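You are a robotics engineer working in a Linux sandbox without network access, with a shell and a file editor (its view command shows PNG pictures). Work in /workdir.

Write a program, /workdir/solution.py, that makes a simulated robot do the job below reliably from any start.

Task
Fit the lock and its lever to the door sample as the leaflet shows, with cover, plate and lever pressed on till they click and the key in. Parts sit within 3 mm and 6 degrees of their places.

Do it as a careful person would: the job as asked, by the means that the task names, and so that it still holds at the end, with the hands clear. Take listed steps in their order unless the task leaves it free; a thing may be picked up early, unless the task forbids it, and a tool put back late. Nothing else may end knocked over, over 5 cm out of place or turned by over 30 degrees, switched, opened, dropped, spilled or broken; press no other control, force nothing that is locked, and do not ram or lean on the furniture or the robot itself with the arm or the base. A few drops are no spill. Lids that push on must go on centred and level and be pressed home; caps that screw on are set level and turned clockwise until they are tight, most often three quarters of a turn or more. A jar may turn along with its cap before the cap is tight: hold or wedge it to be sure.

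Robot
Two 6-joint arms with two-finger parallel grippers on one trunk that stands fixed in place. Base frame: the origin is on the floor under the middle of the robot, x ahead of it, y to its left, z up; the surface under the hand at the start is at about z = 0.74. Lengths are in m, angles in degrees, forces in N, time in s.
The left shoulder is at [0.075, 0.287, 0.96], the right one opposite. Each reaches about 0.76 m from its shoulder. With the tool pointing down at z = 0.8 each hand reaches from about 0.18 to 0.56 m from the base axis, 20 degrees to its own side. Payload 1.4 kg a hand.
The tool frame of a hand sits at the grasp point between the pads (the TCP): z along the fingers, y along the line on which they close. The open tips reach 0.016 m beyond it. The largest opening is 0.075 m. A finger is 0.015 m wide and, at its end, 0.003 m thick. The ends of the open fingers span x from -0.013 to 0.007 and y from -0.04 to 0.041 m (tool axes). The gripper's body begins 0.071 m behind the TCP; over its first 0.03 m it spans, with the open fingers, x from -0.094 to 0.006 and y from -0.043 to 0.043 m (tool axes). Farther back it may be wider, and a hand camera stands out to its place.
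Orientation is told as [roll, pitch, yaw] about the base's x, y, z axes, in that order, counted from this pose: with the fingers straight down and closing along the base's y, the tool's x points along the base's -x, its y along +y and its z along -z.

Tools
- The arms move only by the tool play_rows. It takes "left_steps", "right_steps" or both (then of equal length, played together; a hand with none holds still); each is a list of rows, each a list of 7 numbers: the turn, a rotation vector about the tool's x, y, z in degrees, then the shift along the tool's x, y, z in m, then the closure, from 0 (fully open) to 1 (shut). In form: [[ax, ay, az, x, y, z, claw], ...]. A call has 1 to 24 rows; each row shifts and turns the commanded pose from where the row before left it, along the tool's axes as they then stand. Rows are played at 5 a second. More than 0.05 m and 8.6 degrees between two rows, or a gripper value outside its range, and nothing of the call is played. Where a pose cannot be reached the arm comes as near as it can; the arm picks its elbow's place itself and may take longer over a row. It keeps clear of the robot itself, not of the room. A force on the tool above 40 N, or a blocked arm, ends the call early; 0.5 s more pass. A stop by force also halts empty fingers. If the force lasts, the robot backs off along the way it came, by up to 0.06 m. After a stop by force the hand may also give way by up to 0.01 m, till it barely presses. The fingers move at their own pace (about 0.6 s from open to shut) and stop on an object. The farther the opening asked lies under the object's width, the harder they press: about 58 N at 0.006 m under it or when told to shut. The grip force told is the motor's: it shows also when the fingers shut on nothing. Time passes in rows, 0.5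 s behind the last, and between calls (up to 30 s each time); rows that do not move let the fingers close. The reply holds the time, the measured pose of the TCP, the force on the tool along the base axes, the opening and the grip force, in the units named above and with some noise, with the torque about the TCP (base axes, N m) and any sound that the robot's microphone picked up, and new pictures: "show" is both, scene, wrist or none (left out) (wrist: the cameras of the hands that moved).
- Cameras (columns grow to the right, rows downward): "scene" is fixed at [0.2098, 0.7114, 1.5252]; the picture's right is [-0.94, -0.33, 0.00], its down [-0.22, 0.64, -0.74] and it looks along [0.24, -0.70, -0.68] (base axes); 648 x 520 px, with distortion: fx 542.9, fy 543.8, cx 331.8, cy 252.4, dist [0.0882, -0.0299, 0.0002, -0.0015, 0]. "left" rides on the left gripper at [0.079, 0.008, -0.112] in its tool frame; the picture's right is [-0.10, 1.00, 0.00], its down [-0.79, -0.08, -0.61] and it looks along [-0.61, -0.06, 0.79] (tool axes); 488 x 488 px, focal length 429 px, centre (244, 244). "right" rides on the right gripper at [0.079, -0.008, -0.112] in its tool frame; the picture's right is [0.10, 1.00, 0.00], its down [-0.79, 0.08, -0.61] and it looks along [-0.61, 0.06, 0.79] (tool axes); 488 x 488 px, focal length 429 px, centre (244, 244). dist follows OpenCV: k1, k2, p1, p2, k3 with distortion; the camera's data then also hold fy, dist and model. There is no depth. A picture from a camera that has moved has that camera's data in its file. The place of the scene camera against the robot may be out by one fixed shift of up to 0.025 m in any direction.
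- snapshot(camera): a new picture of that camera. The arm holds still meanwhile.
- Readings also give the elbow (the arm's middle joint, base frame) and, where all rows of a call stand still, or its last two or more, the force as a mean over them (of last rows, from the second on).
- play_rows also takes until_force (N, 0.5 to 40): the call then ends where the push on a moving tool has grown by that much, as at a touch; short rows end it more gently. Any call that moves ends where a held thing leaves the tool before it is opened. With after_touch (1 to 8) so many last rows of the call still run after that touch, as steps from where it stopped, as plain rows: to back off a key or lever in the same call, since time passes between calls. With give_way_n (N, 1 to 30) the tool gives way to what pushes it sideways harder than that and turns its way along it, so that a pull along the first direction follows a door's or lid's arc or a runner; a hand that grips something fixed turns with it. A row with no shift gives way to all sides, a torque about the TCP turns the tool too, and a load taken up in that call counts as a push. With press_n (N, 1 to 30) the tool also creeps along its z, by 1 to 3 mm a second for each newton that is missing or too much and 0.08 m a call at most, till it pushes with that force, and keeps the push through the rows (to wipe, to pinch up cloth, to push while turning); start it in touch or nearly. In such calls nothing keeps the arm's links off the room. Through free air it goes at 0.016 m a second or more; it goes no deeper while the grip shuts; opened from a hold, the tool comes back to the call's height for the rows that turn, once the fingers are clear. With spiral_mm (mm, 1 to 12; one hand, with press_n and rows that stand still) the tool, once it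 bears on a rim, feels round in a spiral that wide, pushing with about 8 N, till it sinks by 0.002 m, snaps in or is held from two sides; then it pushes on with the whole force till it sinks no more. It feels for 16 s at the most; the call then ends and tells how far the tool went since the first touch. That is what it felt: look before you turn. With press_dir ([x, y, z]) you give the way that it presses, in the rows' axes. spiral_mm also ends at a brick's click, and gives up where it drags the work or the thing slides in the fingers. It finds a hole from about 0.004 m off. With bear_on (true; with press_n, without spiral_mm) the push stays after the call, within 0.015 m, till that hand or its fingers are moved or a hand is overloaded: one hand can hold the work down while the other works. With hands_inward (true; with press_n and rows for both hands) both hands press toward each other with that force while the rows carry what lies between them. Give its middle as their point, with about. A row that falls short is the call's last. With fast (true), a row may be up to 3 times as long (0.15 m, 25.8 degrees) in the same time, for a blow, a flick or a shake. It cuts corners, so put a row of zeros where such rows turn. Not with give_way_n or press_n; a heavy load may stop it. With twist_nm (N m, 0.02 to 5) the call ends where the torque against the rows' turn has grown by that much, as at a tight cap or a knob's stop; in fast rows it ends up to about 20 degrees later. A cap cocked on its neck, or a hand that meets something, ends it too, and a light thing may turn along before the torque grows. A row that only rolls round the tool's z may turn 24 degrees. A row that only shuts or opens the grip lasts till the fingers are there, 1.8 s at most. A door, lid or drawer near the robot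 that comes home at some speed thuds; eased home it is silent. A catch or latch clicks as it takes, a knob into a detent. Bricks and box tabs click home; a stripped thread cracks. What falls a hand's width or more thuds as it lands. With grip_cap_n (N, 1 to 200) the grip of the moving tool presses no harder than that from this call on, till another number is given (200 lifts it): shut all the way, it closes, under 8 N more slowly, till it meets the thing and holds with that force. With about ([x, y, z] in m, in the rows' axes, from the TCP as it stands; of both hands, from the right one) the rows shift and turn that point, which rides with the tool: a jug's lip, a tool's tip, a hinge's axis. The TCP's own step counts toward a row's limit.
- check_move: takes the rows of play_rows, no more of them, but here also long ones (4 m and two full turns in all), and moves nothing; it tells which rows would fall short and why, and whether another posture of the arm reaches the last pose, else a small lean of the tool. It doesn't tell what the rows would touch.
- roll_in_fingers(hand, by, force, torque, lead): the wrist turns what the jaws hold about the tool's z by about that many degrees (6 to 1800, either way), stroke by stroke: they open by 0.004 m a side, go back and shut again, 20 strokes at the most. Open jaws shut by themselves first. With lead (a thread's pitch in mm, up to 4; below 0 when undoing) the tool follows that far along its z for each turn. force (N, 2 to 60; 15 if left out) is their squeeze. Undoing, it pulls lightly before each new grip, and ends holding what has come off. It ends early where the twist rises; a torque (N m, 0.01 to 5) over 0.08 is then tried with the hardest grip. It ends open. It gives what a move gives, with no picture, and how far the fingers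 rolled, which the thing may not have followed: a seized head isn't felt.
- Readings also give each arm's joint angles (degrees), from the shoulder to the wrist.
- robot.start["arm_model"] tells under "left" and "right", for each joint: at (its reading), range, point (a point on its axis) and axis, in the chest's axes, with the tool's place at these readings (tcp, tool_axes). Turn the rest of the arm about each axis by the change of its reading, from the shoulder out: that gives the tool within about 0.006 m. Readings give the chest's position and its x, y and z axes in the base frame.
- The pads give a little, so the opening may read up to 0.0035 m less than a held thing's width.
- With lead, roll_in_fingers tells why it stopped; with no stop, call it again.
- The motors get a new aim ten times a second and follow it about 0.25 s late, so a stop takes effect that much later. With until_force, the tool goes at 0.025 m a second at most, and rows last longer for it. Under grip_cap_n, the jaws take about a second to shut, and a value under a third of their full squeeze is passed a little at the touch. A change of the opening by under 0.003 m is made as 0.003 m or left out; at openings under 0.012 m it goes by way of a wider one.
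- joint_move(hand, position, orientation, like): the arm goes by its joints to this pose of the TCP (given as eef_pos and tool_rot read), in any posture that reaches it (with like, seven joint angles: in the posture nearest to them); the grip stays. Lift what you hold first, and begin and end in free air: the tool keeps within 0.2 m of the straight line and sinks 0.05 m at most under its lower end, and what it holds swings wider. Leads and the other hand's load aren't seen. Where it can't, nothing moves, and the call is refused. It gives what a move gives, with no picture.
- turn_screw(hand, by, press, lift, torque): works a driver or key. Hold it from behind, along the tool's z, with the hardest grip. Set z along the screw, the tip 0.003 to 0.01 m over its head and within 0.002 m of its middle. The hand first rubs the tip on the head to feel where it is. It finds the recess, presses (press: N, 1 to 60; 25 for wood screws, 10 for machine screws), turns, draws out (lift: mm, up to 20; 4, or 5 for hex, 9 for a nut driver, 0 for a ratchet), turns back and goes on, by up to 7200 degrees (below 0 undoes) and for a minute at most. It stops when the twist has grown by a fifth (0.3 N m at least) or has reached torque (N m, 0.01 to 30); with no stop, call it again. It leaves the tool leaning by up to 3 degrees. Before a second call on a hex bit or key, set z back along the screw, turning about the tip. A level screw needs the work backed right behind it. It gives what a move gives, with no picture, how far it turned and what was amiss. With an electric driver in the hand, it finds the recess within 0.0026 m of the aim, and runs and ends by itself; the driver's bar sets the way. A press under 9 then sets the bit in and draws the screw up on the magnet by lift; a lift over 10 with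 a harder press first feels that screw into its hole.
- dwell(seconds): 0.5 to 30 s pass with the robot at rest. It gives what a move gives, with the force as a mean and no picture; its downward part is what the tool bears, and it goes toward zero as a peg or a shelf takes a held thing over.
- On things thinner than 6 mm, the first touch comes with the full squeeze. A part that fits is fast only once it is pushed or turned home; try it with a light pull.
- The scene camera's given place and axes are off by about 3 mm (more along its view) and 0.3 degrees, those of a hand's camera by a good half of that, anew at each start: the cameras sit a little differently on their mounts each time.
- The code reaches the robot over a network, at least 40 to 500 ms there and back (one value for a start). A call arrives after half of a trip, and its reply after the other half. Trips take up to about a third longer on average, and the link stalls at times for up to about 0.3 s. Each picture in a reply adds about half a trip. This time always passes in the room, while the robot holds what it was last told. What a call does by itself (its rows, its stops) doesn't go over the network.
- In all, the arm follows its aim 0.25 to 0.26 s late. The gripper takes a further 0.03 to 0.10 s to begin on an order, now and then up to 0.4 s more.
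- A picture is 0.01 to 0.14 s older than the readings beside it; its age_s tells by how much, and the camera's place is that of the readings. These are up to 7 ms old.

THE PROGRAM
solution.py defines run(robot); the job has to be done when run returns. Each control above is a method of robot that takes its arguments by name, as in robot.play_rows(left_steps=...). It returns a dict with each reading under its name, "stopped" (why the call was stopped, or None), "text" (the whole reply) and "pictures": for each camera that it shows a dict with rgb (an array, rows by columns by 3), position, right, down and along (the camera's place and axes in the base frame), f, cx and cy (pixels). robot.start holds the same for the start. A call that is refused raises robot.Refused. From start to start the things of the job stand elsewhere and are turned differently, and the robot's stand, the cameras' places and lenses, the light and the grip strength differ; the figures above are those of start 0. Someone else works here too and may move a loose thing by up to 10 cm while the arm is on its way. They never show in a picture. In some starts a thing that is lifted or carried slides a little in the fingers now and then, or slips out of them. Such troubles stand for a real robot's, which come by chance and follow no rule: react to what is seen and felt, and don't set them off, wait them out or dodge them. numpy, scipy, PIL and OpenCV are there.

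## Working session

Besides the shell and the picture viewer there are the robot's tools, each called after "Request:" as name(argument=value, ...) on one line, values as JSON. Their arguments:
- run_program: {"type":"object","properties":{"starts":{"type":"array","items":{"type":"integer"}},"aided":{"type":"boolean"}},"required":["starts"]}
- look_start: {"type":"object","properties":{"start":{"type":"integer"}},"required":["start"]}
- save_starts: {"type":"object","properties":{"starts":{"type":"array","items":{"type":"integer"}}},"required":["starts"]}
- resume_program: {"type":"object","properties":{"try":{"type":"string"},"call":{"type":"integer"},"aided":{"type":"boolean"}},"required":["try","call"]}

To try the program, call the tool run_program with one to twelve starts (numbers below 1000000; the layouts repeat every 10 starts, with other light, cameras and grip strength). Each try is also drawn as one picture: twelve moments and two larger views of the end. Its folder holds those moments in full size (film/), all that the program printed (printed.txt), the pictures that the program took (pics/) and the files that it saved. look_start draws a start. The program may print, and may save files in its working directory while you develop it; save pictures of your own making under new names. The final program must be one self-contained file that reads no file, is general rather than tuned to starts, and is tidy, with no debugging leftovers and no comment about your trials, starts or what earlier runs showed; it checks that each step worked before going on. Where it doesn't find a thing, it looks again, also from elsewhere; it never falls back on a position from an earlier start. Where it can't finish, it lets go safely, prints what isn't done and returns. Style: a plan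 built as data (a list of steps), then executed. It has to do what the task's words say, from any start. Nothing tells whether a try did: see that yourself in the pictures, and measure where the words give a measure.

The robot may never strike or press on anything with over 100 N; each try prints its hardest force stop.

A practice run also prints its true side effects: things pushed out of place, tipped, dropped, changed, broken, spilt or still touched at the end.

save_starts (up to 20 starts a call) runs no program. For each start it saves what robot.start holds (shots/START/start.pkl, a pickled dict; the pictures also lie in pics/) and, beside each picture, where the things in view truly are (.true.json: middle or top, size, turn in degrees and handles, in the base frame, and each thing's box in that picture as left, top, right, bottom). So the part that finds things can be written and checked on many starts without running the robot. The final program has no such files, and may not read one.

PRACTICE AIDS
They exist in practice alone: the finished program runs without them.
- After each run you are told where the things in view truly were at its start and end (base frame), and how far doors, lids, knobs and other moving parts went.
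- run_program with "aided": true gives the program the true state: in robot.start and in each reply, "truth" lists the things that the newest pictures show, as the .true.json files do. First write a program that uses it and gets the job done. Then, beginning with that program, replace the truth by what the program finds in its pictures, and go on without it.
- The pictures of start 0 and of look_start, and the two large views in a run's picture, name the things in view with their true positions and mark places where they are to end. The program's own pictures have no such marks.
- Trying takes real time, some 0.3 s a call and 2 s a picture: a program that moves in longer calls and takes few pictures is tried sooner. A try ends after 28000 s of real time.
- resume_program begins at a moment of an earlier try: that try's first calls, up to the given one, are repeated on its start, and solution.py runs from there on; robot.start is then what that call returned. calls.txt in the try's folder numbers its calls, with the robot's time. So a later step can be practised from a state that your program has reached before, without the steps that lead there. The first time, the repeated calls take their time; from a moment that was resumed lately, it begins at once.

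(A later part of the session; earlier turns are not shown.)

```bash
cd /workdir && cat src/k_job.py | head -c 29500
```

```text
# ---------------------------------------------------------------- the job

class Fitter:
    ATTEMPTS = 7

    def __init__(self, robot):
        self.eyes = Eyes(robot.start)
        self.arms = Arms(robot, self.eyes)
        self.lookout = Lookout(self.arms)
        self.planner = Planner(self.arms)
        self.belief = self.eyes.belief
        self.parts, self.strays = parts(), self.planner.strays
        self.grips, self.busy, self.missed = {}, None, set()

    def survey(self, *names):
        self.withdraw()
        self.lookout.survey(names)

    def withdraw(self):
        for hand in HANDS:
            self.arms.park(hand)

    def give_up(self):
        """Lays down what is held and draws the hands back, as far as that can be done."""
        for step in (self.free_hands, self.withdraw):
            try:
                step()
            except Exception as trouble:
                print("Also: %s." % trouble)

    def fit(self, name):
        """Fetches a part and fits it. After a setback the part is searched for, and the step is begun again."""
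        part, trouble = self.parts[name], None
        for _ in range(self.ATTEMPTS):
            try:
                if trouble:
                    self.recover(trouble)
                if self.belief.parent[name] != "door":
                    choice = self.fetch(part)
                    mark("held " + name, choice)
                    self.put_in(part, choice)
                return
            except Hopeless:
                raise
            except Setback as setback:
                note("TROUBLE", setback)
                print("Setback: %s." % setback)
                trouble = setback
        raise trouble

    def fetch(self, part):
        """Gets a part into a hand that can fit it. If need be, it or things in its way are stood elsewhere first."""
        planner, self.busy = self.planner, part.name
        for _ in range(5):
            place = self.belief.place(part.name)
            others = [name for name in planner.loose() if name != part.name]
            choice, unhindered = planner.choose(part, place), planner.choose(part, place, others)
            if choice and choice.cost < unhindered.cost + 12:
                break
            avoid = planner.swept(part, unhindered, place) if unhindered else planner.barred(part, others)
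            name = min(others, key=lambda key: self.arms.room(avoid, planner.placed([key]), False)) if avoid else part.name
            detour = name in planner.loose() and planner.detour(self.parts[name], avoid)
            if not detour:
                break
            self.stand_elsewhere(self.parts[name], detour)
            choice = None
        if choice:
            self.take(part, choice)
            return choice
        spares = planner.spare_pickings(part)
        relay = planner.relay(part, spares)
        if not relay:
            self.bring_nearer(part, spares)
            raise Setback("the %s could not be fitted from where it lay" % part.name)
        self.take(part, relay[0])
        choice = self.hand_over(part, relay[0].hand, True)
        return self.hand_over(part, choice.hand, False) if choice.goal is None else choice

    def put_in(self, part, choice):
        if part.name == "lock":
            self.slide_lock_in(choice.hand)
            self.let_go(choice.hand, "door")
            self.push_lock_home(choice.hand, choice.grip)
            return
        clicks = self.arms.clicks
        self.fit_from_above(part, choice.hand, choice.goal)
        self.let_go(choice.hand, "door")
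        if part.name in ("cover", "plate") and self.arms.clicks <= clicks:
            self.press_with_fingertips(part, choice)
        self.check_seat(part, choice)
        if part.snap and self.arms.clicks <= clicks:
            if part.name == "plate" and part.name in self.lookout.strayed:
                upturned = self.belief.between("table", part.name)[0] @ self.strays[part.name].reversal
                self.belief.put(part.name, "table", upturned, spread(0.5, 1))
                raise Moved("the plate does not click and seems to have fallen upside down")
            raise Setback("the %s does not click" % part.name)

    # -- after a setback

    def free_hands(self):
        """Draws empty hands back from their work, and lays down what a hand holds."""
        arms = self.arms
        for hand in HANDS:
            if not arms.held[hand] and not arms.parked(hand):
                with suppress(Setback):
                    arms.draw_back(hand, 0.03)
                    arms.rise(hand, 0.02)
        for hand, name in list(arms.held.items()):
            if name:
                self.draw_out(self.parts[name], hand)
                arms.park(partner(hand))
                choice = self.planner.resting_place(self.parts[name], hand, self.actual_grip(hand))
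                if not choice:
                    raise Hopeless("there is no room to lay down the " + name)
                self.set_down(self.parts[name], choice)

    def draw_out(self, part, hand):
        """Eases the arm and draws a held part straight back, if it is on the way into its seat."""
        arms, belief = self.arms, self.belief
        off = (belief.between("door", part.name)[0] - part.seat)[:3, 3]
        back = part.standoff + 0.008 + off @ part.way
        if back > 0.004 and np.linalg.norm(np.cross(off, part.way)) < 0.02:
            arms.glide(hand, belief.place(hand), rows=4, free=False)
            arms.glide(hand, shifted(belief.place(hand), -back * belief.place("door")[:3, :3] @ part.way), 0.004, free=False)

    def homes(self, part):
        """The poses in the holes of other things into which a part may have fallen back."""
        found = [("door", part.seat @ flat(0, 0, 0, spin)) for spin in part.turns[:1] if not part.snap and part.name != "lock"]
        if part.name in ON_HOLDER:
            found.append(("holder", pose(np.array(ON_HOLDER[part.name][1]) * MM, turn(Y, ON_HOLDER[part.name][2]))))
        return found

    def recover(self, trouble):
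        """Frees the hands and finds the part that they were busy with, which may have been set elsewhere or fallen."""
        name, lookout = self.busy, self.lookout
        self.free_hands()
        if isinstance(trouble, Moved):
            return
        if isinstance(trouble, Missing) and name not in self.missed | lookout.strayed:
            self.missed.add(name)
            if self.belief.parent[name] == "holder":
                return lookout.find_again("holder") or lookout.survey(["holder"])
            if lookout.find_again(name):
                return
        lookout.hunt(name, self.strays[name], self.homes(self.parts[name]))
        mark("found " + name)

    # -- taking and letting go

    def settle(self, hand, aim, tolerance, point=0 * Z, tries=8):
        """Corrects the tool's pose till one of its points is within a tolerance along each of its axes."""
        for _ in range(tries):
            off = inv(aim) @ self.belief.place(hand)
            note("  settle", (carry(off, point) - point) / MM, np.degrees(rotvec(off)))
            if (np.abs(carry(off, point) - point) < tolerance).all() and np.abs(rotvec(off)).max() < np.radians(1.2):
                return True
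            self.arms.glide(hand, aim, 0.006)
        return False

    def in_fingers(self, hand, shift_mm, turn_degrees):
        """The doubt about a held thing's pose after it may have slid between the pads."""
        slopes = adjoint(inv(self.belief.local[self.arms.held[hand]]) @ pose(0.008 * Z))
        return slopes @ spread(np.array([1, 0.2, 1]) * shift_mm, np.array([0.3, 1, 0.3]) * turn_degrees) @ slopes.T

    def look_at_load(self, hand):
        """Looks how a thing sits in the fingers."""
        name, picture = self.arms.held[hand], self.lookout.picture(hand)
        self.eyes.see(picture, name, (spread(0.5, 0.3), self.in_fingers(hand, 2.5, 3), self.in_fingers(hand, 6, 10)))
        if name == "spindle" or name == "rose" and name in self.lookout.strayed:
            self.eyes.see_lookalikes(picture, name)

    def actual_grip(self, hand):
        """The hand's grip as the part now sits in it."""
        grip = copy(self.grips[hand])
        grip.tool = grip.shut = inv(self.belief.local[self.arms.held[hand]])
        return grip

    def grasp(self, part, choice):
        """Brings the fingers round a part by sight and shuts them."""
        arms, belief, name, hand, grip = self.arms, self.belief, part.name, choice.hand, choice.grip
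        note("TAKE", name, hand, choice.cost, grip.tool[:3, 2] * 10, grip.width)

        def aim(back=0.0, far=0.0):
            tool = belief.place(name) @ shifted(grip.tool, -back * grip.way) @ pose(-far * Z)
            return arms.within_reach(hand, tool, 10 if back else 0)

        def watch():
            self.lookout.confirm(hand, name)
            distance, angle = apart(planned, belief.place(name))
            if distance > 0.02 or angle > 12:
                raise Moved("the %s has moved" % name)
        self.busy, planned = name, belief.place(name)
        far = [view for view in ((0.04, 0.06), (0.05, 0.035), (0.065, 0))
               if arms.admits(hand, aim(*view), also=arms.other_arm(hand))]
        if not far:
            arms.fingers(hand, grip.opening)
        for view in far[:1] + [(0.028, 0)]:
            arms.claw[hand] = 0.0 if view in far else max(0, 1 - grip.opening / arms.OPEN)
            arms.travel(hand, aim(*view))
            watch()
        arms.glide(hand, aim(0.016), 0.006)
        if grip.opening - grip.width < 0.01:
            self.settle(hand, aim(0.016), grip.tolerance)
            watch()
        arms.glide(hand, aim(0.005), 0.006)
        self.settle(hand, aim(), 1.5 * grip.tolerance)
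        watch()
        self.settle(hand, aim(), grip.tolerance)
        arms.idle_bias[hand] = arms.bias[hand]
        if grip.touch:
            arms.glide(hand, aim(-0.001), rows=4, force=-1.5 * arms.up(), point=0.015 * Z)
        off = six_of(inv(grip.tool) @ belief.between(name, hand)[0]) * (1, 0, 1, 1, 1, 1)
        width = arms.fingers(hand, 0)
        note("closed", width / MM, grip.width / MM, off)
        if not max(grip.width - 0.006, 0.4 * grip.width) < width < grip.width + 0.004:
            arms.fingers(hand, grip.opening)
            raise Missing("the fingers did not close on the %s" % name)
        belief.put(name, hand, inv(grip.shut @ nudge(off)), spread(0.5, 0.8))
        self.eyes.shapes[name], self.grips[hand] = self.strays[name].shape, grip
        arms.held[hand], arms.width[hand] = name, width
        arms.weight[hand] = part.weight, carry(belief.local[name], part.middle)

    def take(self, part, choice):
        arms, belief, hand = self.arms, self.belief, choice.hand
        stands_in_holder = belief.parent[part.name] == "holder"
        on_seat = np.linalg.norm((belief.between("door", part.name)[0] - part.seat)[:2, 3]) < 0.008
        arms.park(partner(hand))
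        self.grasp(part, choice)
        if stands_in_holder:
            self.pull_out(part, hand)
        else:
            lift = part.standoff if on_seat else part.lift
            arms.glide(hand, shifted(belief.place(hand), (lift + 0.008) * arms.up()), 0.006)
        self.check_hold(part, hand)

    def check_hold(self, part, hand):
        """Feels and looks how a part sits in the fingers that now bear it alone."""
        self.arms.weigh(hand, self.arms.weight[hand][1])
        self.belief.loosen(part.name, self.in_fingers(hand, 1.8, 2.5))
        self.look_at_load(hand)
        note("in hand", six_of(inv(self.grips[hand].tool) @ self.belief.between(part.name, hand)[0]), self.arms.weight[hand][0])

    def hand_over(self, part, giver, may_return):
        """Passes a part to the other hand and gives that hand's choice."""
        arms, taker = self.arms, partner(giver)
        for _ in range(3):
            relay = self.planner.relay(part, [Choice(0, giver, self.actual_grip(giver))], may_return)
            if not relay:
                break
            arms.travel(giver, relay[0].goal @ relay[0].grip.tool)
            self.look_at_load(giver)
            if apart(relay[0].grip.tool, self.actual_grip(giver).tool)[1] < 4:
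                self.grasp(part, relay[1])
                arms.glide(taker, self.belief.place(taker), rows=3, free=False)
                self.let_go(giver, taker)
                arms.draw_back(giver, 0.06)
                arms.park(giver)
                self.check_hold(part, taker)
                return relay[1]
        raise Setback("the %s cannot be passed to the other hand" % part.name)

    def pull_out(self, part, hand):
        """Draws a part upright out of the holder, rocking it a little. If the holder comes along, it goes back."""
        arms, belief = self.arms, self.belief
        held, weight = belief.local[part.name], arms.weight[hand]
        place = belief.between("holder", part.name)[0]
        upright = belief.place("holder") @ flat(*place[:3, 3], yaw_of(place))
        for tilt in (0 * Z, -Y, Y, X, -X):
            heights = np.r_[0, 0, np.linspace(0, part.lift + 0.008, 12), part.lift + 0.008]
            rocking = [0.7 * np.array([np.cos(2 * k), np.sin(2 * k), 0]) * (2 < k < 11) + tilt for k in range(len(heights))]
            arms.trace(hand, [upright @ pose(height * Z) @ about(part.tip / MM, rot(np.radians(lean))) @ inv(held)
                              for height, lean in zip(heights, rocking)])
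            excess = arms.weigh(hand, weight[1]) - part.weight
            note("excess", excess)
            if excess < 1 or excess < 2.2 and self.eyes.see(arms.picture(hand), "holder"):
                return
            arms.glide(hand, upright @ inv(held), 0.004, free=False)
            arms.weight[hand] = weight
            arms.glide(hand, upright @ inv(held), rows=4, free=False)
        raise Setback("the %s sticks in the holder" % part.name)

    def let_go(self, hand, parent, wider=0.0):
        """Leaves what a hand holds to a parent: eases the arm, opens the fingers and draws them back."""
        arms, belief, grip = self.arms, self.belief, self.grips[hand]
        way = belief.place(arms.held[hand])[:3, :3] @ grip.way
        arms.release(hand, parent)
        arms.glide(hand, belief.place(hand), rows=4, free=False)
        arms.fingers(hand, grip.opening + wider)
        arms.reach(hand, arms.within_reach(hand, shifted(belief.place(hand), -0.032 * way)), 0.006)

    def set_down(self, part, choice):
        arms, belief, hand, name = self.arms, self.belief, choice.hand, part.name

        def aim(height):
            return belief.place("table") @ shifted(choice.goal, height * Z) @ inv(belief.local[name])
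        arms.travel(hand, aim(0.02))
        self.look_at_load(hand)
        self.settle(hand, aim(0.008), 0.002)
        arms.glide(hand, aim(-0.002), 0.002, force=-(2 + part.weight) * Z, point=carry(belief.local[name], part.middle))
        self.let_go(hand, "table", 0.03 if name == "lock" and self.grips[hand] in part.grips else 0.0)

    def bring_nearer(self, part, spares):
        """Lays a part down in a handier place if it can be picked up at all, and else rakes it."""
        pickings = spares + [choice for hand in HANDS for choice in self.planner.pickings(hand, part, part.grips, 8)]
        for choice in cheapest_first(pickings)[:4]:
            if self.planner.resting_place(part, choice.hand, choice.grip):
                return self.take(part, choice)
        self.rake(part)

    def rake(self, part):
        """Pushes a part with the shut fingers, or draws it by a hole, to where there is more room."""
        arms, belief, choice = self.arms, self.belief, self.planner.rake(part)
        if not choice:
            raise Hopeless("no hand can bring the %s to its place" % part.name)
        hand, name = choice.hand, part.name
        note("RAKE", name, hand, choice.cost, choice.goal / MM, (belief.place(name) @ choice.grip.tool)[:3, 2] * 10)
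        arms.park(partner(hand))
        arms.claw[hand] = 1.0
        for height in (0.04, 0.02):
            arms.travel(hand, shifted(belief.place(name) @ choice.grip.tool, height * Z))
            self.lookout.confirm(hand, name)
        tool, shift = belief.place(name) @ choice.grip.tool, belief.place("table")[:3, :3] @ choice.goal
        self.settle(hand, tool, 0.0015, tries=4)
        force = 0.4 * part.weight * unit(shift) - 2 * choice.grip.touch * arms.up()
        arms.glide(hand, tool, rows=3, force=force * Z, point=0.015 * Z)
        arms.glide(hand, shifted(tool, shift + 0.006 * unit(shift)), 0.004, force=force, point=0.015 * Z)
        note("  raked", (belief.place(hand) - tool)[:3, 3] / MM)
        belief.local[name] = shifted(belief.local[name], choice.goal)
        arms.glide(hand, shifted(belief.place(hand), -0.006 * unit(shift)), rows=4, free=False)
        arms.rise(hand, 0.04)

    def stand_elsewhere(self, part, choice):
        self.take(part, choice)
        self.set_down(part, choice)
        place = self.belief.local[part.name]
        resting = flat(*place[:2, 3], 0, yaw_of(place)) @ self.eyes.kinds[part.name].resting
        self.belief.put(part.name, "table", resting, spread((3, 3, 0.4), (0.1, 0.1, 3)))
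        self.lookout.confirm(choice.hand, part.name)

    # -- the lock

    def lock_tool(self, hand, depth, inset=0.0, rise=0.0, yaw=0.0, pitch=0.0):
        """The tool's pose that puts the lock's leading corner so many millimetres into the mortise."""
        place = shifted(self.parts["lock"].seat, np.array([depth - LOCK_DEPTH, inset, rise]) * MM)
        askew = about(LEADING_CORNER, turn(Z, yaw) @ turn(Y, pitch))
        return self.belief.place("door") @ place @ askew @ inv(self.belief.local["lock"])

    def lock_corner(self):
        """Depth, inset and rise of the lock's leading corner in millimetres."""
        off = inv(self.parts["lock"].seat) @ self.belief.between("door", "lock")[0]
        corner = carry(off, LEADING_CORNER * MM) / MM - LEADING_CORNER + LOCK_DEPTH * X
        note("  corner", corner, np.degrees(rotvec(off)))
        return corner

    def catch_mortise(self, hand, offset):
        """Sets the lock's leading corner on the door's edge and slides it up or down till it drops in."""
        arms = self.arms
        corner = carry(self.belief.local["lock"], LEADING_CORNER * MM)
        arms.glide(hand, self.lock_tool(hand, 1.5, 5, offset, 3, 3), 0.003, free=False)
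        depth, _, rise = self.lock_corner()
        way, strength = -np.sign(rise - offset), 0.0
        for _ in range(12):
            force = np.array([2, 0, way * strength])
            arms.glide(hand, self.lock_tool(hand, depth + 1, 5, offset, 3, 3), force=force, point=corner)
            depth, _, rise = self.lock_corner()
            if depth > 3.5:
                return True
            way, strength = (-way, 0.3) if way * (rise - offset) > 1.5 else (way, strength + 0.4)
        return False

    def slide_lock_in(self, hand):
        """Leads the lock into the mortise, corner first, as far as the fingers can follow."""
        arms = self.arms
        corner, rear = carry(self.belief.local["lock"], np.array([LEADING_CORNER, (24.7, -30, 0)]) * MM)
        arms.travel(hand, self.lock_tool(hand, -12, 5, 25, 3, 3))
        for offset in (0, 0, -1.5, 1.5, 0, -3, 3):
            for back in (-12, -8):
                self.belief.loosen("lock", spread(0.3, 0.5))
                self.look_at_load(hand)
                arms.glide(hand, self.lock_tool(hand, back, 5, offset, 3, 3), 0.006)
            if not self.catch_mortise(hand, offset):
                continue
            depth = min(self.lock_corner()[0], 6)
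            arms.glide(hand, self.lock_tool(hand, depth, -1, 0, 3, 1), rows=4, force=np.array([1.5, -1.5, 0]), point=corner)
            arms.glide(hand, self.lock_tool(hand, 14, -1, 0, 1.5), 0.002, force=np.array([2, -1, 0]), point=corner)
            for push in np.arange(2, 7, 0.5):
                depth = self.lock_corner()[0]
                if depth > 48:
                    return
                arms.glide(hand, self.lock_tool(hand, min(depth + 15, 50)), 0.003, force=push * X, point=rear)
            arms.glide(hand, self.lock_tool(hand, -8), 0.004, force=-X, point=rear)
        raise Setback("the lock does not go into the mortise")

    def push_forend(self, hand, grip, y):
        """Pushes the forend at one place with the shut fingers. Gives the millimetres by which they fell short."""
        arms, belief, seat = self.arms, self.belief, self.parts["lock"].seat
        tip = max(hand_shape(0.002).cloud, key=lambda corner: grip.tool[0, :3] @ corner)

        def aim(out):
            place = carry(seat, np.array([-55 - out, y, 0]) * MM) - grip.tool[:3, :3] @ tip
            return belief.place("door") @ pose(place, grip.tool[:3, :3])
        arms.fingers(hand, 0.002)
        belief.loosen("lock", spread((2, 0.5, 0.5), 0.3))
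        self.lookout.look(hand, "lock")
        out = LOCK_DEPTH - self.lock_corner()[0]
        self.settle(hand, aim(out + 6), 0.002)
        arms.glide(hand, aim(out - 2), 0.004, free=False)
        arms.glide(hand, aim(0), 0.003, force=2.5 * X, point=tip)
        note("  tip", (inv(aim(0)) @ belief.place(hand))[:3, 3] / MM)
        arms.glide(hand, aim(0), rows=5, force=9 * X, point=tip)
        arms.glide(hand, belief.place(hand), rows=4, force=X, point=tip)
        short = (aim(0) - belief.place(hand))[0, 3] / MM
        note("  short", short)
        belief.put("lock", "door", shifted(seat, -max(short, 0) * MM * X), spread((2, 0.5, 0.4), 0.2))
        arms.glide(hand, aim(30), 0.006)
        self.lookout.look(hand, "lock")
        return short

    def push_lock_home(self, hand, grip):
        """Pushes the lock till it is felt and seen to sit in its recess."""
        for y, allowed in ((-30, 1.2), (-45, 1.8), (-12, 2.4), (-30, 3)):
            with suppress(Setback):
                if self.push_forend(hand, grip, y) < allowed and self.lock_corner()[0] > LOCK_DEPTH - 3 - allowed:
                    return self.belief.put("lock", "door", self.parts["lock"].seat, spread(0.3, 0.1))
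        raise Hopeless("the lock does not go home")

    # -- the parts that go in from above

    def over_seat(self, part, seat, height, twist=0.0):
        """The tool's pose that holds a part at a height over its seat."""
        place = shifted(seat, height * Z) @ about(part.tip / MM, turn(Z, twist))
        return self.belief.place("door") @ place @ inv(self.belief.local[part.name])

    def off_seat(self, part, seat):
        """How far the part's tip is from its place, along the door's axes."""
        place = self.belief.between("door", part.name)[0]
        off = carry(place, part.tip) - carry(seat, part.tip)
        note("  off", off / MM, np.degrees(rotvec(place @ inv(seat))))
        return off

    def hover(self, part, hand, seat):
        """Brings a part just over where it goes in, by sight."""
        for height in (part.standoff + 0.004, part.standoff, part.catches[0] + 0.004):
            self.look_at_load(hand)
            aim = self.over_seat(part, seat @ part.entry, height)
            self.settle(hand, aim, 0.0015, carry(self.belief.local[part.name], part.tip), 3)

    def hook_on(self, part, hand, seat):
        """Sets a tilted part on, draws its low end against what it goes over, and levels it."""
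        tip, height = carry(self.belief.local[part.name], part.tip), part.catches[0] - 0.0015
        for entry, force in ((part.entry, (0, 0, -1.2)), (part.entry, (0, -2.9, -1.5)), (np.eye(4), (0, -2, -2))):
            self.arms.glide(hand, self.over_seat(part, seat @ entry, height - 0.001), 0.003, 4, force=np.array(force), point=tip)
            height = self.off_seat(part, seat)[2]
        return height < part.catches[0] - 0.0025

    def feel_in(self, part, hand, seat, play):
        """Lowers a part with a light push. Where it catches, it is nudged and twisted about till it sinks."""
        arms = self.arms
        tip = carry(self.belief.local[part.name], part.tip)
        if not part.askew:
            arms.glide(hand, self.over_seat(part, seat, part.catches[0] - 0.0025), 0.002, free=False)
        elif not self.hook_on(part, hand, seat):
            return False
        lowest, stalls, strength = part.catches[0], 0, 0.0
        while stalls < 14:
            *aside, height = self.off_seat(part, seat)
            if np.hypot(*aside) > 0.007 or height < -0.006:
                return False
            if height < part.snap + (0.0045 if stalls > 2 and not part.snap else 0.0015):
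                return True
            if height < lowest - 0.002:
                lowest, stalls, strength = height, 0, 0.0
                goal = max([height - 0.015, -0.002] + [catch - 0.002 for catch in part.catches if catch < height - 0.001])
                arms.glide(hand, self.over_seat(part, seat, goal), 0.003, 3, force=-0.6 * Z, point=tip)
                continue
            stalls += 1
            if stalls == 4:
                self.look_at_load(hand)
            strength = np.clip(strength + (0.35 if np.hypot(*aside) < 0.002 else -0.2), 0, 2.5)
            nudge_way = unit(np.array([np.cos(2.4 * stalls), np.sin(2.4 * stalls)]) - np.divide(aside, 0.0012))
            twist = part.twists * play * min((stalls - 1) / 9, 1) * np.sin(1.9 * stalls)
            force = np.r_[strength * nudge_way, -1.3 - 0.1 * stalls]
            arms.glide(hand, self.over_seat(part, seat, height - 0.001, twist), 0.003, 4, force=force, point=tip)
        return False

    def bear(self, hand, aim, point, force):
        """Bears down with a point of the tool, at the height at which it is, over where an aim would have it."""
        up = self.arms.up()
        height = (carry(self.belief.place(hand), point) - carry(aim, point)) @ up
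        note("  bear", (carry(self.belief.place(hand), point) - carry(aim, point)) / MM)
        self.arms.glide(hand, shifted(aim, (height - 0.001) * up), rows=4, force=-force * up, point=point)

    def press(self, hand, aim, point):
        """Gives ever harder shoves till there is a click."""
        arms, clicks = self.arms, self.arms.clicks
        for force in (12, 16, 20, 24, 28, 32):
            self.bear(hand, aim, point, 8)
            if arms.clicks <= clicks:
                arms.shove(hand, (8 - force) * arms.up())
                note("  shove", force)
            if arms.clicks > clicks:
                return

    def press_with_fingertips(self, part, choice):
        """Presses a flat part that was let go, with a fingertip on either side of its hole."""
        arms, hand, tool = self.arms, choice.hand, shifted(choice.grip.tool, 0.007 * Z)
        tips = inv(tool)[:3, 3]

        def aim(height):
            return self.belief.place("door") @ shifted(choice.goal, height * Z) @ tool
        arms.fingers(hand, 0.037)
        self.lookout.look(hand, part.name)
        self.settle(hand, aim(0.008), 0.0015)
        arms.glide(hand, aim(0.001), 0.002, force=-3 * arms.up(), point=tips)
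        self.press(hand, aim(0), tips)
        arms.glide(hand, self.belief.place(hand), rows=4, free=False)
        arms.rise(hand, 0.025)
        arms.fingers(hand, choice.grip.opening)

    def straighten(self, part, hand, seat):
        """Turns the lever on the spindle till it points the right way, which only the other hand's camera can see."""
        arms, belief, other = self.arms, self.belief, partner(hand)
        views = (view for viewer, view in self.lookout.viewpoints(carry(belief.place(part.name), 0.08 * X + 0.05 * Z), 0.02)
                 if viewer == other and arms.admits(other, view, 0.03, arms.other_arm(other)))
        arms.claw[other] = 0.0
        for view in islice(views, 2):
            arms.travel(other, view)
            for _ in range(4):
                belief.loosen(part.name, spread((2, 1, 2), (0.3, 0.7, 3)))
                seen = self.lookout.look(other, part.name, quality=0.55, count=80)
                note("  straighten", yaw_of(inv(seat) @ belief.between("door", part.name)[0]))
                if not seen or abs(yaw_of(inv(seat) @ belief.between("door", part.name)[0])) < 1:
                    break
                self.bear(hand, self.over_seat(part, seat, 0), belief.local[part.name][:3, 3], 1.5)
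            if seen:
                break
        arms.park(other)

    def fit_from_above(self, part, hand, seat):
        arms = self.arms
        arms.travel(hand, self.over_seat(part, seat @ part.entry, part.standoff + 0.012))
        for *aside, play in ((0, 0, 3.5), (0, 0, 6), (-1.2, 0, 9), (1.2, 0, 9), (0, 1.2, 12), (0, -1.2, 12)):
            clicks, aim = arms.clicks, shifted(seat, np.r_[aside, 0] * MM)
            self.hover(part, hand, aim)
            if self.feel_in(part, hand, aim, play):
                if part.name == "lever" and arms.clicks <= clicks:
                    self.straighten(part, hand, seat)
                home, point = self.over_seat(part, seat, 0), self.belief.local[part.name][:3, 3]
                if not part.snap:
                    self.bear(hand, home, point, 3)
                elif arms.clicks <= clicks:
                    self.press(hand, home, point)
                return
            note("AGAIN")
            self.draw_out(part, hand)
            arms.glide(hand, self.over_seat(part, seat @ part.entry, part.standoff + 0.008), 0.004)
            self.belief.loosen(part.name, self.in_fingers(hand, 1.5, 2))
        raise Setback("the %s does
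```

```bash
cd /workdir && tail -75 solution.py; grep -n -i -E "note\(|mark\(|truth|pickle|open\(|trial|debug|TODO" solution.py; python -m pyflakes solution.py 2>&1 | head; python -c "import solution"
```

```text
        arms.fingers(hand, choice.grip.opening)

    def straighten(self, part, hand, seat):
        """Turns the lever on the spindle till it points the right way, which only the other hand's camera can see."""
        arms, belief, other = self.arms, self.belief, partner(hand)
        views = (view for viewer, view in self.lookout.viewpoints(carry(belief.place(part.name), 0.08 * X + 0.05 * Z), 0.02)
                 if viewer == other and arms.admits(other, view, 0.03, arms.other_arm(other)))
        arms.claw[other] = 0.0
        for view in islice(views, 2):
            arms.travel(other, view)
            for _ in range(4):
                belief.loosen(part.name, spread((2, 1, 2), (0.3, 0.7, 3)))
                seen = self.lookout.look(other, part.name, quality=0.55, count=80)
                if not seen or abs(yaw_of(inv(seat) @ belief.between("door", part.name)[0])) < 1:
                    break
                self.bear(hand, self.over_seat(part, seat, 0), belief.local[part.name][:3, 3], 1.5)
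            if seen:
                break
        arms.park(other)

    def fit_from_above(self, part, hand, seat):
        arms = self.arms
        arms.travel(hand, self.over_seat(part, seat @ part.entry, part.standoff + 0.012))
        for *aside, play in ((0, 0, 3.5), (0, 0, 6), (-1.2, 0, 9), (1.2, 0, 9), (0, 1.2, 12), (0, -1.2, 12)):
            clicks, aim = arms.clicks, shifted(seat, np.r_[aside, 0] * MM)
            self.hover(part, hand, aim)
            if self.feel_in(part, hand, aim, play):
                if part.name == "lever" and arms.clicks <= clicks:
                    self.straighten(part, hand, seat)
                home, point = self.over_seat(part, seat, 0), self.belief.local[part.name][:3, 3]
                if not part.snap:
                    self.bear(hand, home, point, 3)
                elif arms.clicks <= clicks:
                    self.press(hand, home, point)
                return
            self.draw_out(part, hand)
            arms.glide(hand, self.over_seat(part, seat @ part.entry, part.standoff + 0.008), 0.004)
            self.belief.loosen(part.name, self.in_fingers(hand, 1.5, 2))
        raise Setback("the %s does not go in" % part.name)

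    def check_seat(self, part, choice):
        """Looks whether a part that was let go sits in its place."""
        self.belief.put(part.name, "door", choice.goal, spread((0.4, 0.4, 1.5), (0.5, 0.5, 2)))
        seen = self.lookout.look(choice.hand, part.name, doubts=(spread(0.5, 0.3), spread((0.5, 0.5, 5), 1)))
        if not seen or self.off_seat(part, choice.goal)[2] > 0.003:
            raise Setback("the %s does not sit in its place" % part.name)


# ---------------------------------------------------------------- the plan

PLAN = [
    ("survey", "holder", "lock", "cylinder", "plate", "cover"),
    ("fit", "lock"),
    ("fit", "cylinder"),
    ("fit", "spindle"),
    ("fit", "rose"),
    ("fit", "cover"),
    ("fit", "plate"),
    ("fit", "lever"),
    ("fit", "key"),
    ("withdraw",),
]


def run(robot):
    fitter = Fitter(robot)
    for number, (action, *things) in enumerate(PLAN):
        try:
            getattr(fitter, action)(*things)
        except Exception as trouble:
            print("Stopped: %s." % trouble)
            print("Not done: %s." % "; ".join(" ".join(step) for step in PLAN[number:]))
            fitter.give_up()
            return
    print("The lock and its lever are fitted and the key is in.")
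python3.13: No module named pyflakes
```

Request:
run_program(starts=[220,221,222,223,224,225,226,227,228,229,230,231])

```text
start 220: the program ran to its end; ended at 522 s after 280 calls; force stops 0; side effects: none; picture: runs/086_start220/film.png
truly, at the start (base frame, m): mortise lock middle [0.563, 0.301, 0.771], turned -96.0 degrees; lock cylinder middle [0.273, -0.304, 0.774], turned 177.0 degrees; square spindle middle [0.561, -0.259, 0.791], turned -92.0 degrees; handle rose middle [0.631, -0.276, 0.769], turned -92.0 degrees; door key middle [0.558, -0.394, 0.772], turned -92.0 degrees; rose cover middle [0.426, 0.177, 0.745], turned -34.0 degrees; keyhole plate middle [0.38, 0.016, 0.744], turned 170.0 degrees; door lever middle [0.675, -0.398, 0.798], turned -92.0 degrees; lock rest middle [0.573, 0.3, 0.752], turned -96.0 degrees; drain grate middle [0.431, 0.485, 0.76], turned -90.0 degrees
truly, at the end (base frame, m): mortise lock middle [0.51, -0.055, 0.786], turned -90.0 degrees; lock cylinder middle [0.53, -0.105, 0.786], turned -90.0 degrees; square spindle middle [0.53, -0.025, 0.798], turned -90.0 degrees; door key middle [0.53, -0.097, 0.822], turned -90.0 degrees; rose cover middle [0.53, -0.025, 0.812], turned -83.0 degrees; keyhole plate middle [0.53, -0.105, 0.812], turned -90.0 degrees; door lever middle [0.586, -0.025, 0.846], turned -90.0 degrees; drain grate middle [0.431, 0.485, 0.76], turned -90.0 degrees; grate rest middle [0.431, 0.485, 0.749], turned -90.0 degrees; dip tube middle [0.535, 0.482, 0.761], turned -90.0 degrees; drain frame middle [0.435, 0.615, 0.76], turned -90.0 degrees; lock rest middle [0.574, 0.3, 0.752], turned -95.0 degrees; trap cup middle [0.542, 0.565, 0.772], turned -90.0 degrees
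The lock and its lever are fitted and the key is in.

start 221: the program ran to its end; ended at 641 s after 317 calls; force stops 0; side effects: none; picture: runs/086_start221/film.png
truly, at the start (base frame, m): mortise lock middle [0.623, 0.281, 0.771], turned -62.0 degrees; lock cylinder middle [0.251, -0.301, 0.774], turned -180.0 degrees; square spindle middle [0.43, -0.368, 0.791], turned -65.0 degrees; handle rose middle [0.5, -0.352, 0.769], turned -65.0 degrees; door key middle [0.487, -0.49, 0.772], turned -65.0 degrees; rose cover middle [0.338, -0.006, 0.745], turned 15.0 degrees; keyhole plate middle [0.376, 0.243, 0.744], turned 157.0 degrees; door lever middle [0.593, -0.441, 0.798], turned -65.0 degrees; fittings holder middle [0.498, -0.419, 0.768], turned -65.0 degrees
truly, at the end (base frame, m): mortise lock middle [0.509, -0.055, 0.786], turned -90.0 degrees; lock cylinder middle [0.53, -0.105, 0.786], turned -90.0 degrees; square spindle middle [0.53, -0.025, 0.798], turned -90.0 degrees; door key middle [0.53, -0.098, 0.822], turned -90.0 degrees; rose cover middle [0.53, -0.025, 0.812], turned -15.0 degrees; keyhole plate middle [0.53, -0.105, 0.812], turned -90.0 degrees; door lever middle [0.586, -0.025, 0.846], turned -90.0 degrees; drain grate middle [0.431, 0.485, 0.76], turned -90.0 degrees; grate rest middle [0.431, 0.485, 0.749], turned -90.0 degrees; fittings holder middle [0.498, -0.419, 0.768], turned -65.0 degrees; dip tube middle [0.535, 0.482, 0.761], turned -90.0 degrees
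The lock and its lever are fitted and the key is in.

start 222: the program ran to its end; ended at 607 s after 333 calls; force stops 0; side effects: none; picture: runs/086_start222/film.png
truly, at the start (base frame, m): mortise lock middle [0.456, 0.195, 0.771], turned -84.0 degrees; lock cylinder middle [0.672, -0.51, 0.774], turned 144.0 degrees; square spindle middle [0.379, -0.382, 0.791], turned -72.0 degrees; door key middle [0.421, -0.51, 0.772], turned -72.0 degrees; rose cover middle [0.571, 0.201, 0.745], turned -119.0 degrees; keyhole plate middle [0.354, -0.073, 0.744], turned 92.0 degrees; door lever middle [0.532, -0.473, 0.798], turned -72.0 degrees; lock rest middle [0.466, 0.196, 0.752], turned -84.0 degrees; fittings holder middle [0.44, -0.44, 0.768], turned -72.0 degrees
truly, at the end (base frame, m): mortise lock middle [0.51, -0.105, 0.786], turned -90.0 degrees; lock cylinder middle [0.53, -0.156, 0.786], turned -90.0 degrees; square spindle middle [0.53, -0.075, 0.798], turned -90.0 degrees; door key middle [0.53, -0.148, 0.822], turned -90.0 degrees; rose cover middle [0.53, -0.075, 0.812], turned -149.0 degrees; keyhole plate middle [0.53, -0.155, 0.812], turned -90.0 degrees; door lever middle [0.586, -0.076, 0.846], turned -91.0 degrees; drain grate middle [0.431, 0.435, 0.76], turned -90.0 degrees; grate rest middle [0.431, 0.435, 0.749], turned -90.0 degrees; fittings holder middle [0.44, -0.441, 0.768], turned -72.0 degrees; lock rest middle [0.466, 0.196, 0.752], turned -84.0 degrees; dip tube middle [0.535, 0.432, 0.761], turned -90.0 degrees; trap cup middle [0.542, 0.515, 0.772], turned -90.0 degrees
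The lock and its lever are fitted and the key is in.

start 223: the program ran to its end; ended at 592 s after 287 calls; force stops 0; side effects: none; picture: runs/086_start223/film.png
truly, at the start (base frame, m): mortise lock middle [0.61, 0.215, 0.771], turned -94.0 degrees; lock cylinder middle [0.596, -0.238, 0.774], turned -128.0 degrees; square spindle middle [0.437, -0.283, 0.791], turned -88.0 degrees; handle rose middle [0.507, -0.295, 0.769], turned -88.0 degrees; door key middle [0.441, -0.418, 0.772], turned -88.0 degrees; rose cover middle [0.458, 0.278, 0.745], turned 146.0 degrees; keyhole plate middle [0.344, -0.101, 0.744], turned -118.0 degrees; door lever middle [0.558, -0.414, 0.798], turned -88.0 degrees; fittings holder middle [0.479, -0.356, 0.768], turned -88.0 degrees; lock rest middle [0.62, 0.215, 0.752], turned -94.0 degrees
truly, at the end (base frame, m): mortise lock middle [0.509, -0.055, 0.786], turned -90.0 degrees; lock cylinder middle [0.53, -0.105, 0.786], turned -90.0 degrees; door key middle [0.53, -0.097, 0.822], turned -90.0 degrees; rose cover middle [0.53, -0.025, 0.812], turned 72.0 degrees; keyhole plate middle [0.53, -0.105, 0.812], turned -90.0 degrees; door lever middle [0.586, -0.025, 0.846], turned -90.0 degrees; drain grate middle [0.431, 0.485, 0.76], turned -90.0 degrees; grate rest middle [0.431, 0.485, 0.749], turned -90.0 degrees; fittings holder middle [0.479, -0.356, 0.768], turned -88.0 degrees
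The lock and its lever are fitted and the key is in.

start 224: the program ran to its end; ended at 684 s after 315 calls; force stops 0; side effects: none; picture: runs/086_start224/film.png
truly, at the start (base frame, m): mortise lock middle [0.532, 0.235, 0.771], turned -80.0 degrees; lock cylinder middle [0.661, -0.349, 0.774], turned -145.0 degrees; square spindle middle [0.398, -0.302, 0.791], turned -100.0 degrees; handle rose middle [0.464, -0.329, 0.769], turned -100.0 degrees; door key middle [0.375, -0.436, 0.772], turned -100.0 degrees; rose cover middle [0.4, 0.372, 0.745], turned -54.0 degrees; keyhole plate middle [0.396, 0.229, 0.744], turned -138.0 degrees; door lever middle [0.49, -0.455, 0.798], turned -100.0 degrees; fittings holder middle [0.425, -0.383, 0.768], turned -100.0 degrees; lock rest middle [0.542, 0.236, 0.752], turned -80.0 degrees
truly, at the end (base frame, m): mortise lock middle [0.559, -0.055, 0.786], turned -90.0 degrees; lock cylinder middle [0.58, -0.106, 0.786], turned -90.0 degrees; door key middle [0.58, -0.098, 0.822], turned -90.0 degrees; rose cover middle [0.58, -0.025, 0.812], turned -160.0 degrees; keyhole plate middle [0.58, -0.105, 0.812], turned -90.0 degrees; door lever middle [0.636, -0.025, 0.846], turned -89.0 degrees; fittings holder middle [0.424, -0.383, 0.768], turned -100.0 degrees; drain grate middle [0.481, 0.485, 0.76], turned -90.0 degrees; grate rest middle [0.481, 0.485, 0.749], turned -90.0 degrees; lock rest middle [0.545, 0.237, 0.752], turned -80.0 degrees; drain frame middle [0.485, 0.615, 0.76], turned -90.0 degrees; dip tube middle [0.585, 0.482, 0.761], turned -90.0 degrees
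The lock and its lever are fitted and the key is in.

start 225: the program ran to its end; ended at 562 s after 302 calls; force stops 0; side effects: none; picture: runs/086_start225/film.png
truly, at the start (base frame, m): mortise lock middle [0.653, 0.222, 0.771], turned -105.0 degrees; lock cylinder middle [0.393, -0.405, 0.774], turned 8.0 degrees; square spindle middle [0.496, -0.378, 0.791], turned -69.0 degrees; handle rose middle [0.567, -0.366, 0.769], turned -69.0 degrees; door key middle [0.545, -0.504, 0.772], turned -69.0 degrees; rose cover middle [0.465, 0.17, 0.745], turned -71.0 degrees; keyhole plate middle [0.365, 0.09, 0.744], turned -72.0 degrees; door lever middle [0.654, -0.461, 0.798], turned -69.0 degrees; fittings holder middle [0.561, -0.433, 0.768], turned -69.0 degrees
truly, at the end (base frame, m): mortise lock middle [0.509, -0.055, 0.786], turned -90.0 degrees; lock cylinder middle [0.53, -0.106, 0.786], turned -90.0 degrees; square spindle middle [0.53, -0.025, 0.798], turned -90.0 degrees; door key middle [0.53, -0.097, 0.822], turned -90.0 degrees; rose cover middle [0.53, -0.025, 0.812], turned -108.0 degrees; keyhole plate middle [0.53, -0.105, 0.812], turned -90.0 degrees; door lever middle [0.586, -0.025, 0.846], turned -90.0 degrees; drain grate middle [0.431, 0.485, 0.76], turned -90.0 degrees; grate rest middle [0.431, 0.485, 0.749], turned -90.0 degrees; dip tube middle [0.535, 0.482, 0.761], turned -90.0 degrees; drain frame middle [0.435, 0.615, 0.76], turned -90.0 degrees; fittings holder middle [0.561, -0.433, 0.768], turned -69.0 degrees; trap cup middle [0.542, 0.565, 0.772], turned -90.0 degrees
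Setback: the cover is not where it was.
The lock and its lever are fitted and the key is in.

start 226: the program ran to its end; ended at 556 s after 312 calls; force stops 0; side effects: none; picture: runs/086_start226/film.png
truly, at the start (base frame, m): mortise lock middle [0.589, 0.288, 0.771], turned -108.0 degrees; lock cylinder middle [0.559, -0.255, 0.774], turned 136.0 degrees; square spindle middle [0.29, -0.372, 0.791], turned -62.0 degrees; handle rose middle [0.359, -0.352, 0.769], turned -62.0 degrees; door key middle [0.354, -0.491, 0.772], turned -62.0 degrees; rose cover middle [0.39, 0.169, 0.745], turned -144.0 degrees; keyhole plate middle [0.293, -0.012, 0.744], turned -53.0 degrees; door lever middle [0.457, -0.436, 0.798], turned -62.0 degrees; fittings holder middle [0.361, -0.419, 0.768], turned -62.0 degrees
truly, at the end (base frame, m): mortise lock middle [0.509, -0.055, 0.786], turned -90.0 degrees; lock cylinder middle [0.53, -0.105, 0.786], turned -90.0 degrees; square spindle middle [0.53, -0.025, 0.798], turned 0.0 degrees; door key middle [0.53, -0.097, 0.822], turned -90.0 degrees; rose cover middle [0.53, -0.025, 0.812], turned 168.0 degrees; keyhole plate middle [0.53, -0.105, 0.812], turned -90.0 degrees; door lever middle [0.586, -0.025, 0.846], turned -90.0 degrees; fittings holder middle [0.361, -0.419, 0.768], turned -62.0 degrees; drain grate middle [0.431, 0.485, 0.76], turned -90.0 degrees; grate rest middle [0.431, 0.485, 0.749], turned -90.0 degrees; dip tube middle [0.535, 0.482, 0.761], turned -90.0 degrees; drain frame middle [0.435, 0.615, 0.76], turned -90.0 degrees
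The lock and its lever are fitted and the key is in.

start 227: the program ran to its end; ended at 566 s after 283 calls; force stops 0; side effects: none; picture: runs/086_start227/film.png
truly, at the start (base frame, m): mortise lock middle [0.597, 0.229, 0.771], turned -115.0 degrees; lock cylinder middle [0.347, -0.343, 0.774], turned -41.0 degrees; square spindle middle [0.46, -0.303, 0.791], turned -93.0 degrees; handle rose middle [0.529, -0.322, 0.769], turned -93.0 degrees; door key middle [0.453, -0.438, 0.772], turned -93.0 degrees; rose cover middle [0.411, -0.081, 0.745], turned 86.0 degrees; keyhole plate middle [0.449, 0.173, 0.744], turned -23.0 degrees; door lever middle [0.57, -0.444, 0.798], turned -93.0 degrees; fittings holder middle [0.496, -0.38, 0.768], turned -93.0 degrees; lock rest middle [0.605, 0.225, 0.752], turned -115.0 degrees
truly, at the end (base frame, m): mortise lock middle [0.509, -0.105, 0.786], turned -90.0 degrees; lock cylinder middle [0.53, -0.156, 0.786], turned -90.0 degrees; square spindle middle [0.53, -0.075, 0.798], turned -91.0 degrees; door key middle [0.529, -0.147, 0.822], turned -90.0 degrees; rose cover middle [0.53, -0.075, 0.812], turned 87.0 degrees; keyhole plate middle [0.53, -0.155, 0.812], turned -90.0 degrees; door lever middle [0.586, -0.076, 0.846], turned -91.0 degrees; drain grate middle [0.431, 0.435, 0.76], turned -90.0 degrees; grate rest middle [0.431, 0.435, 0.749], turned -90.0 degrees; fittings holder middle [0.496, -0.38, 0.768], turned -93.0 degrees; drain frame middle [0.435, 0.565, 0.76], turned -90.0 degrees; dip tube middle [0.535, 0.432, 0.761], turned -90.0 degrees; trap cup middle [0.542, 0.515, 0.772], turned -90.0 degrees
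The lock and its lever are fitted and the key is in.

start 228: the program ran to its end; ended at 563 s after 319 calls; force stops 0; side effects: none; picture: runs/086_start228/film.png
truly, at the start (base frame, m): mortise lock middle [0.615, 0.307, 0.771], turned -64.0 degrees; lock cylinder middle [0.403, -0.001, 0.774], turned -40.0 degrees; square spindle middle [0.406, -0.216, 0.791], turned -98.0 degrees; handle rose middle [0.473, -0.24, 0.769], turned -98.0 degrees; door key middle [0.387, -0.349, 0.772], turned -98.0 degrees; rose cover middle [0.469, 0.435, 0.745], turned 52.0 degrees; keyhole plate middle [0.403, 0.069, 0.744], turned -110.0 degrees; door lever middle [0.503, -0.366, 0.798], turned -98.0 degrees; fittings holder middle [0.435, -0.296, 0.768], turned -98.0 degrees; lock rest middle [0.624, 0.311, 0.752], turned -64.0 degrees
truly, at the end (base frame, m): mortise lock middle [0.559, -0.005, 0.786], turned -90.0 degrees; lock cylinder middle [0.58, -0.055, 0.786], turned -90.0 degrees; square spindle middle [0.58, 0.025, 0.798], turned -179.0 degrees; door key middle [0.58, -0.047, 0.822], turned -90.0 degrees; rose cover middle [0.58, 0.025, 0.812], turned 8.0 degrees; keyhole plate middle [0.58, -0.055, 0.812], turned -90.0 degrees; door lever middle [0.636, 0.026, 0.846], turned -90.0 degrees; fittings holder middle [0.435, -0.296, 0.768], turned -98.0 degrees; drain grate middle [0.481, 0.535, 0.76], turned -90.0 degrees; grate rest middle [0.481, 0.535, 0.749], turned -90.0 degrees
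The lock and its lever are fitted and the key is in.

start 229: the program ran to its end; ended at 506 s after 296 calls; force stops 0; side effects: none; picture: runs/086_start229/film.png
truly, at the start (base frame, m): mortise lock middle [0.617, 0.296, 0.771], turned -73.0 degrees; lock cylinder middle [0.466, -0.273, 0.774], turned 47.0 degrees; square spindle middle [0.42, -0.342, 0.791], turned -94.0 degrees; handle rose middle [0.489, -0.362, 0.769], turned -94.0 degrees; door key middle [0.411, -0.476, 0.772], turned -94.0 degrees; rose cover middle [0.346, 0.144, 0.745], turned -120.0 degrees; keyhole plate middle [0.362, 0.005, 0.744], turned -51.0 degrees; door lever middle [0.527, -0.485, 0.798], turned -94.0 degrees; fittings holder middle [0.455, -0.419, 0.768], turned -94.0 degrees
truly, at the end (base frame, m): mortise lock middle [0.509, -0.055, 0.786], turned -90.0 degrees; lock cylinder middle [0.53, -0.106, 0.786], turned -90.0 degrees; square spindle middle [0.53, -0.025, 0.798], turned -90.0 degrees; door key middle [0.529, -0.098, 0.822], turned -90.0 degrees; rose cover middle [0.53, -0.025, 0.812], turned -166.0 degrees; keyhole plate middle [0.53, -0.105, 0.812], turned -90.0 degrees; door lever middle [0.586, -0.026, 0.846], turned -91.0 degrees; fittings holder middle [0.455, -0.42, 0.768], turned -94.0 degrees; drain grate middle [0.431, 0.485, 0.76], turned -90.0 degrees; grate rest middle [0.431, 0.485, 0.749], turned -90.0 degrees; dip tube middle [0.535, 0.482, 0.761], turned -90.0 degrees
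Setback: the plate has moved.
The lock and its lever are fitted and the key is in.

start 230: the program ran to its end; ended at 609 s after 298 calls; force stops 0; side effects: none; picture: runs/086_start230/film.png
truly, at the start (base frame, m): mortise lock middle [0.563, 0.301, 0.771], turned -96.0 degrees; lock cylinder middle [0.272, -0.304, 0.774], turned 177.0 degrees; square spindle middle [0.561, -0.26, 0.791], turned -92.0 degrees; handle rose middle [0.631, -0.277, 0.769], turned -92.0 degrees; door key middle [0.558, -0.395, 0.772], turned -92.0 degrees; rose cover middle [0.426, 0.176, 0.745], turned -34.0 degrees; keyhole plate middle [0.38, 0.015, 0.744], turned 170.0 degrees; door lever middle [0.674, -0.398, 0.798], turned -92.0 degrees; drain grate middle [0.431, 0.485, 0.76], turned -90.0 degrees; grate rest middle [0.431, 0.485, 0.749], turned -90.0 degrees; drain frame middle [0.435, 0.615, 0.76], turned -90.0 degrees; dip tube middle [0.535, 0.482, 0.761], turned -90.0 degrees; trap cup middle [0.542, 0.565, 0.772], turned -90.0 degrees; lock rest middle [0.573, 0.3, 0.752], turned -96.0 degrees; hair sieve middle [0.542, 0.647, 0.746], turned -90.0 degrees
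truly, at the end (base frame, m): mortise lock middle [0.509, -0.055, 0.786], turned -90.0 degrees; lock cylinder middle [0.53, -0.105, 0.786], turned -90.0 degrees; square spindle middle [0.53, -0.025, 0.798], turned -90.0 degrees; door key middle [0.53, -0.098, 0.822], turned -90.0 degrees; rose cover middle [0.53, -0.025, 0.812], turned -80.0 degrees; keyhole plate middle [0.53, -0.105, 0.812], turned -90.0 degrees; door lever middle [0.586, -0.025, 0.846], turned -90.0 degrees; dip tube middle [0.535, 0.482, 0.761], turned -90.0 degrees; lock rest middle [0.576, 0.3, 0.752], turned -96.0 degrees
The lock and its lever are fitted and the key is in.

start 231: the program ran to its end; ended at 598 s after 316 calls; force stops 0; side effects: none; picture: runs/086_start231/film.png
truly, at the start (base frame, m): mortise lock middle [0.623, 0.281, 0.771], turned -62.0 degrees; lock cylinder middle [0.251, -0.301, 0.774], turned -180.0 degrees; square spindle middle [0.43, -0.368, 0.791], turned -65.0 degrees; handle rose middle [0.5, -0.352, 0.769], turned -65.0 degrees; door key middle [0.487, -0.49, 0.772], turned -65.0 degrees; rose cover middle [0.338, -0.006, 0.745], turned 15.0 degrees; keyhole plate middle [0.376, 0.243, 0.744], turned 157.0 degrees; door lever middle [0.593, -0.441, 0.798], turned -65.0 degrees; fittings holder middle [0.498, -0.419, 0.768], turned -65.0 degrees
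truly, at the end (base frame, m): mortise lock middle [0.509, -0.055, 0.786], turned -90.0 degrees; lock cylinder middle [0.53, -0.105, 0.786], turned -90.0 degrees; square spindle middle [0.53, -0.025, 0.798], turned -90.0 degrees; door key middle [0.53, -0.097, 0.822], turned -90.0 degrees; rose cover middle [0.53, -0.025, 0.812], turned -15.0 degrees; keyhole plate middle [0.53, -0.105, 0.812], turned -90.0 degrees; door lever middle [0.586, -0.026, 0.846], turned -91.0 degrees; drain grate middle [0.431, 0.485, 0.76], turned -90.0 degrees; grate rest middle [0.431, 0.485, 0.749], turned -90.0 degrees; fittings holder middle [0.498, -0.419, 0.768], turned -65.0 degrees; dip tube middle [0.535, 0.482, 0.761], turned -90.0 degrees
The lock and its lever are fitted and the key is in.
```

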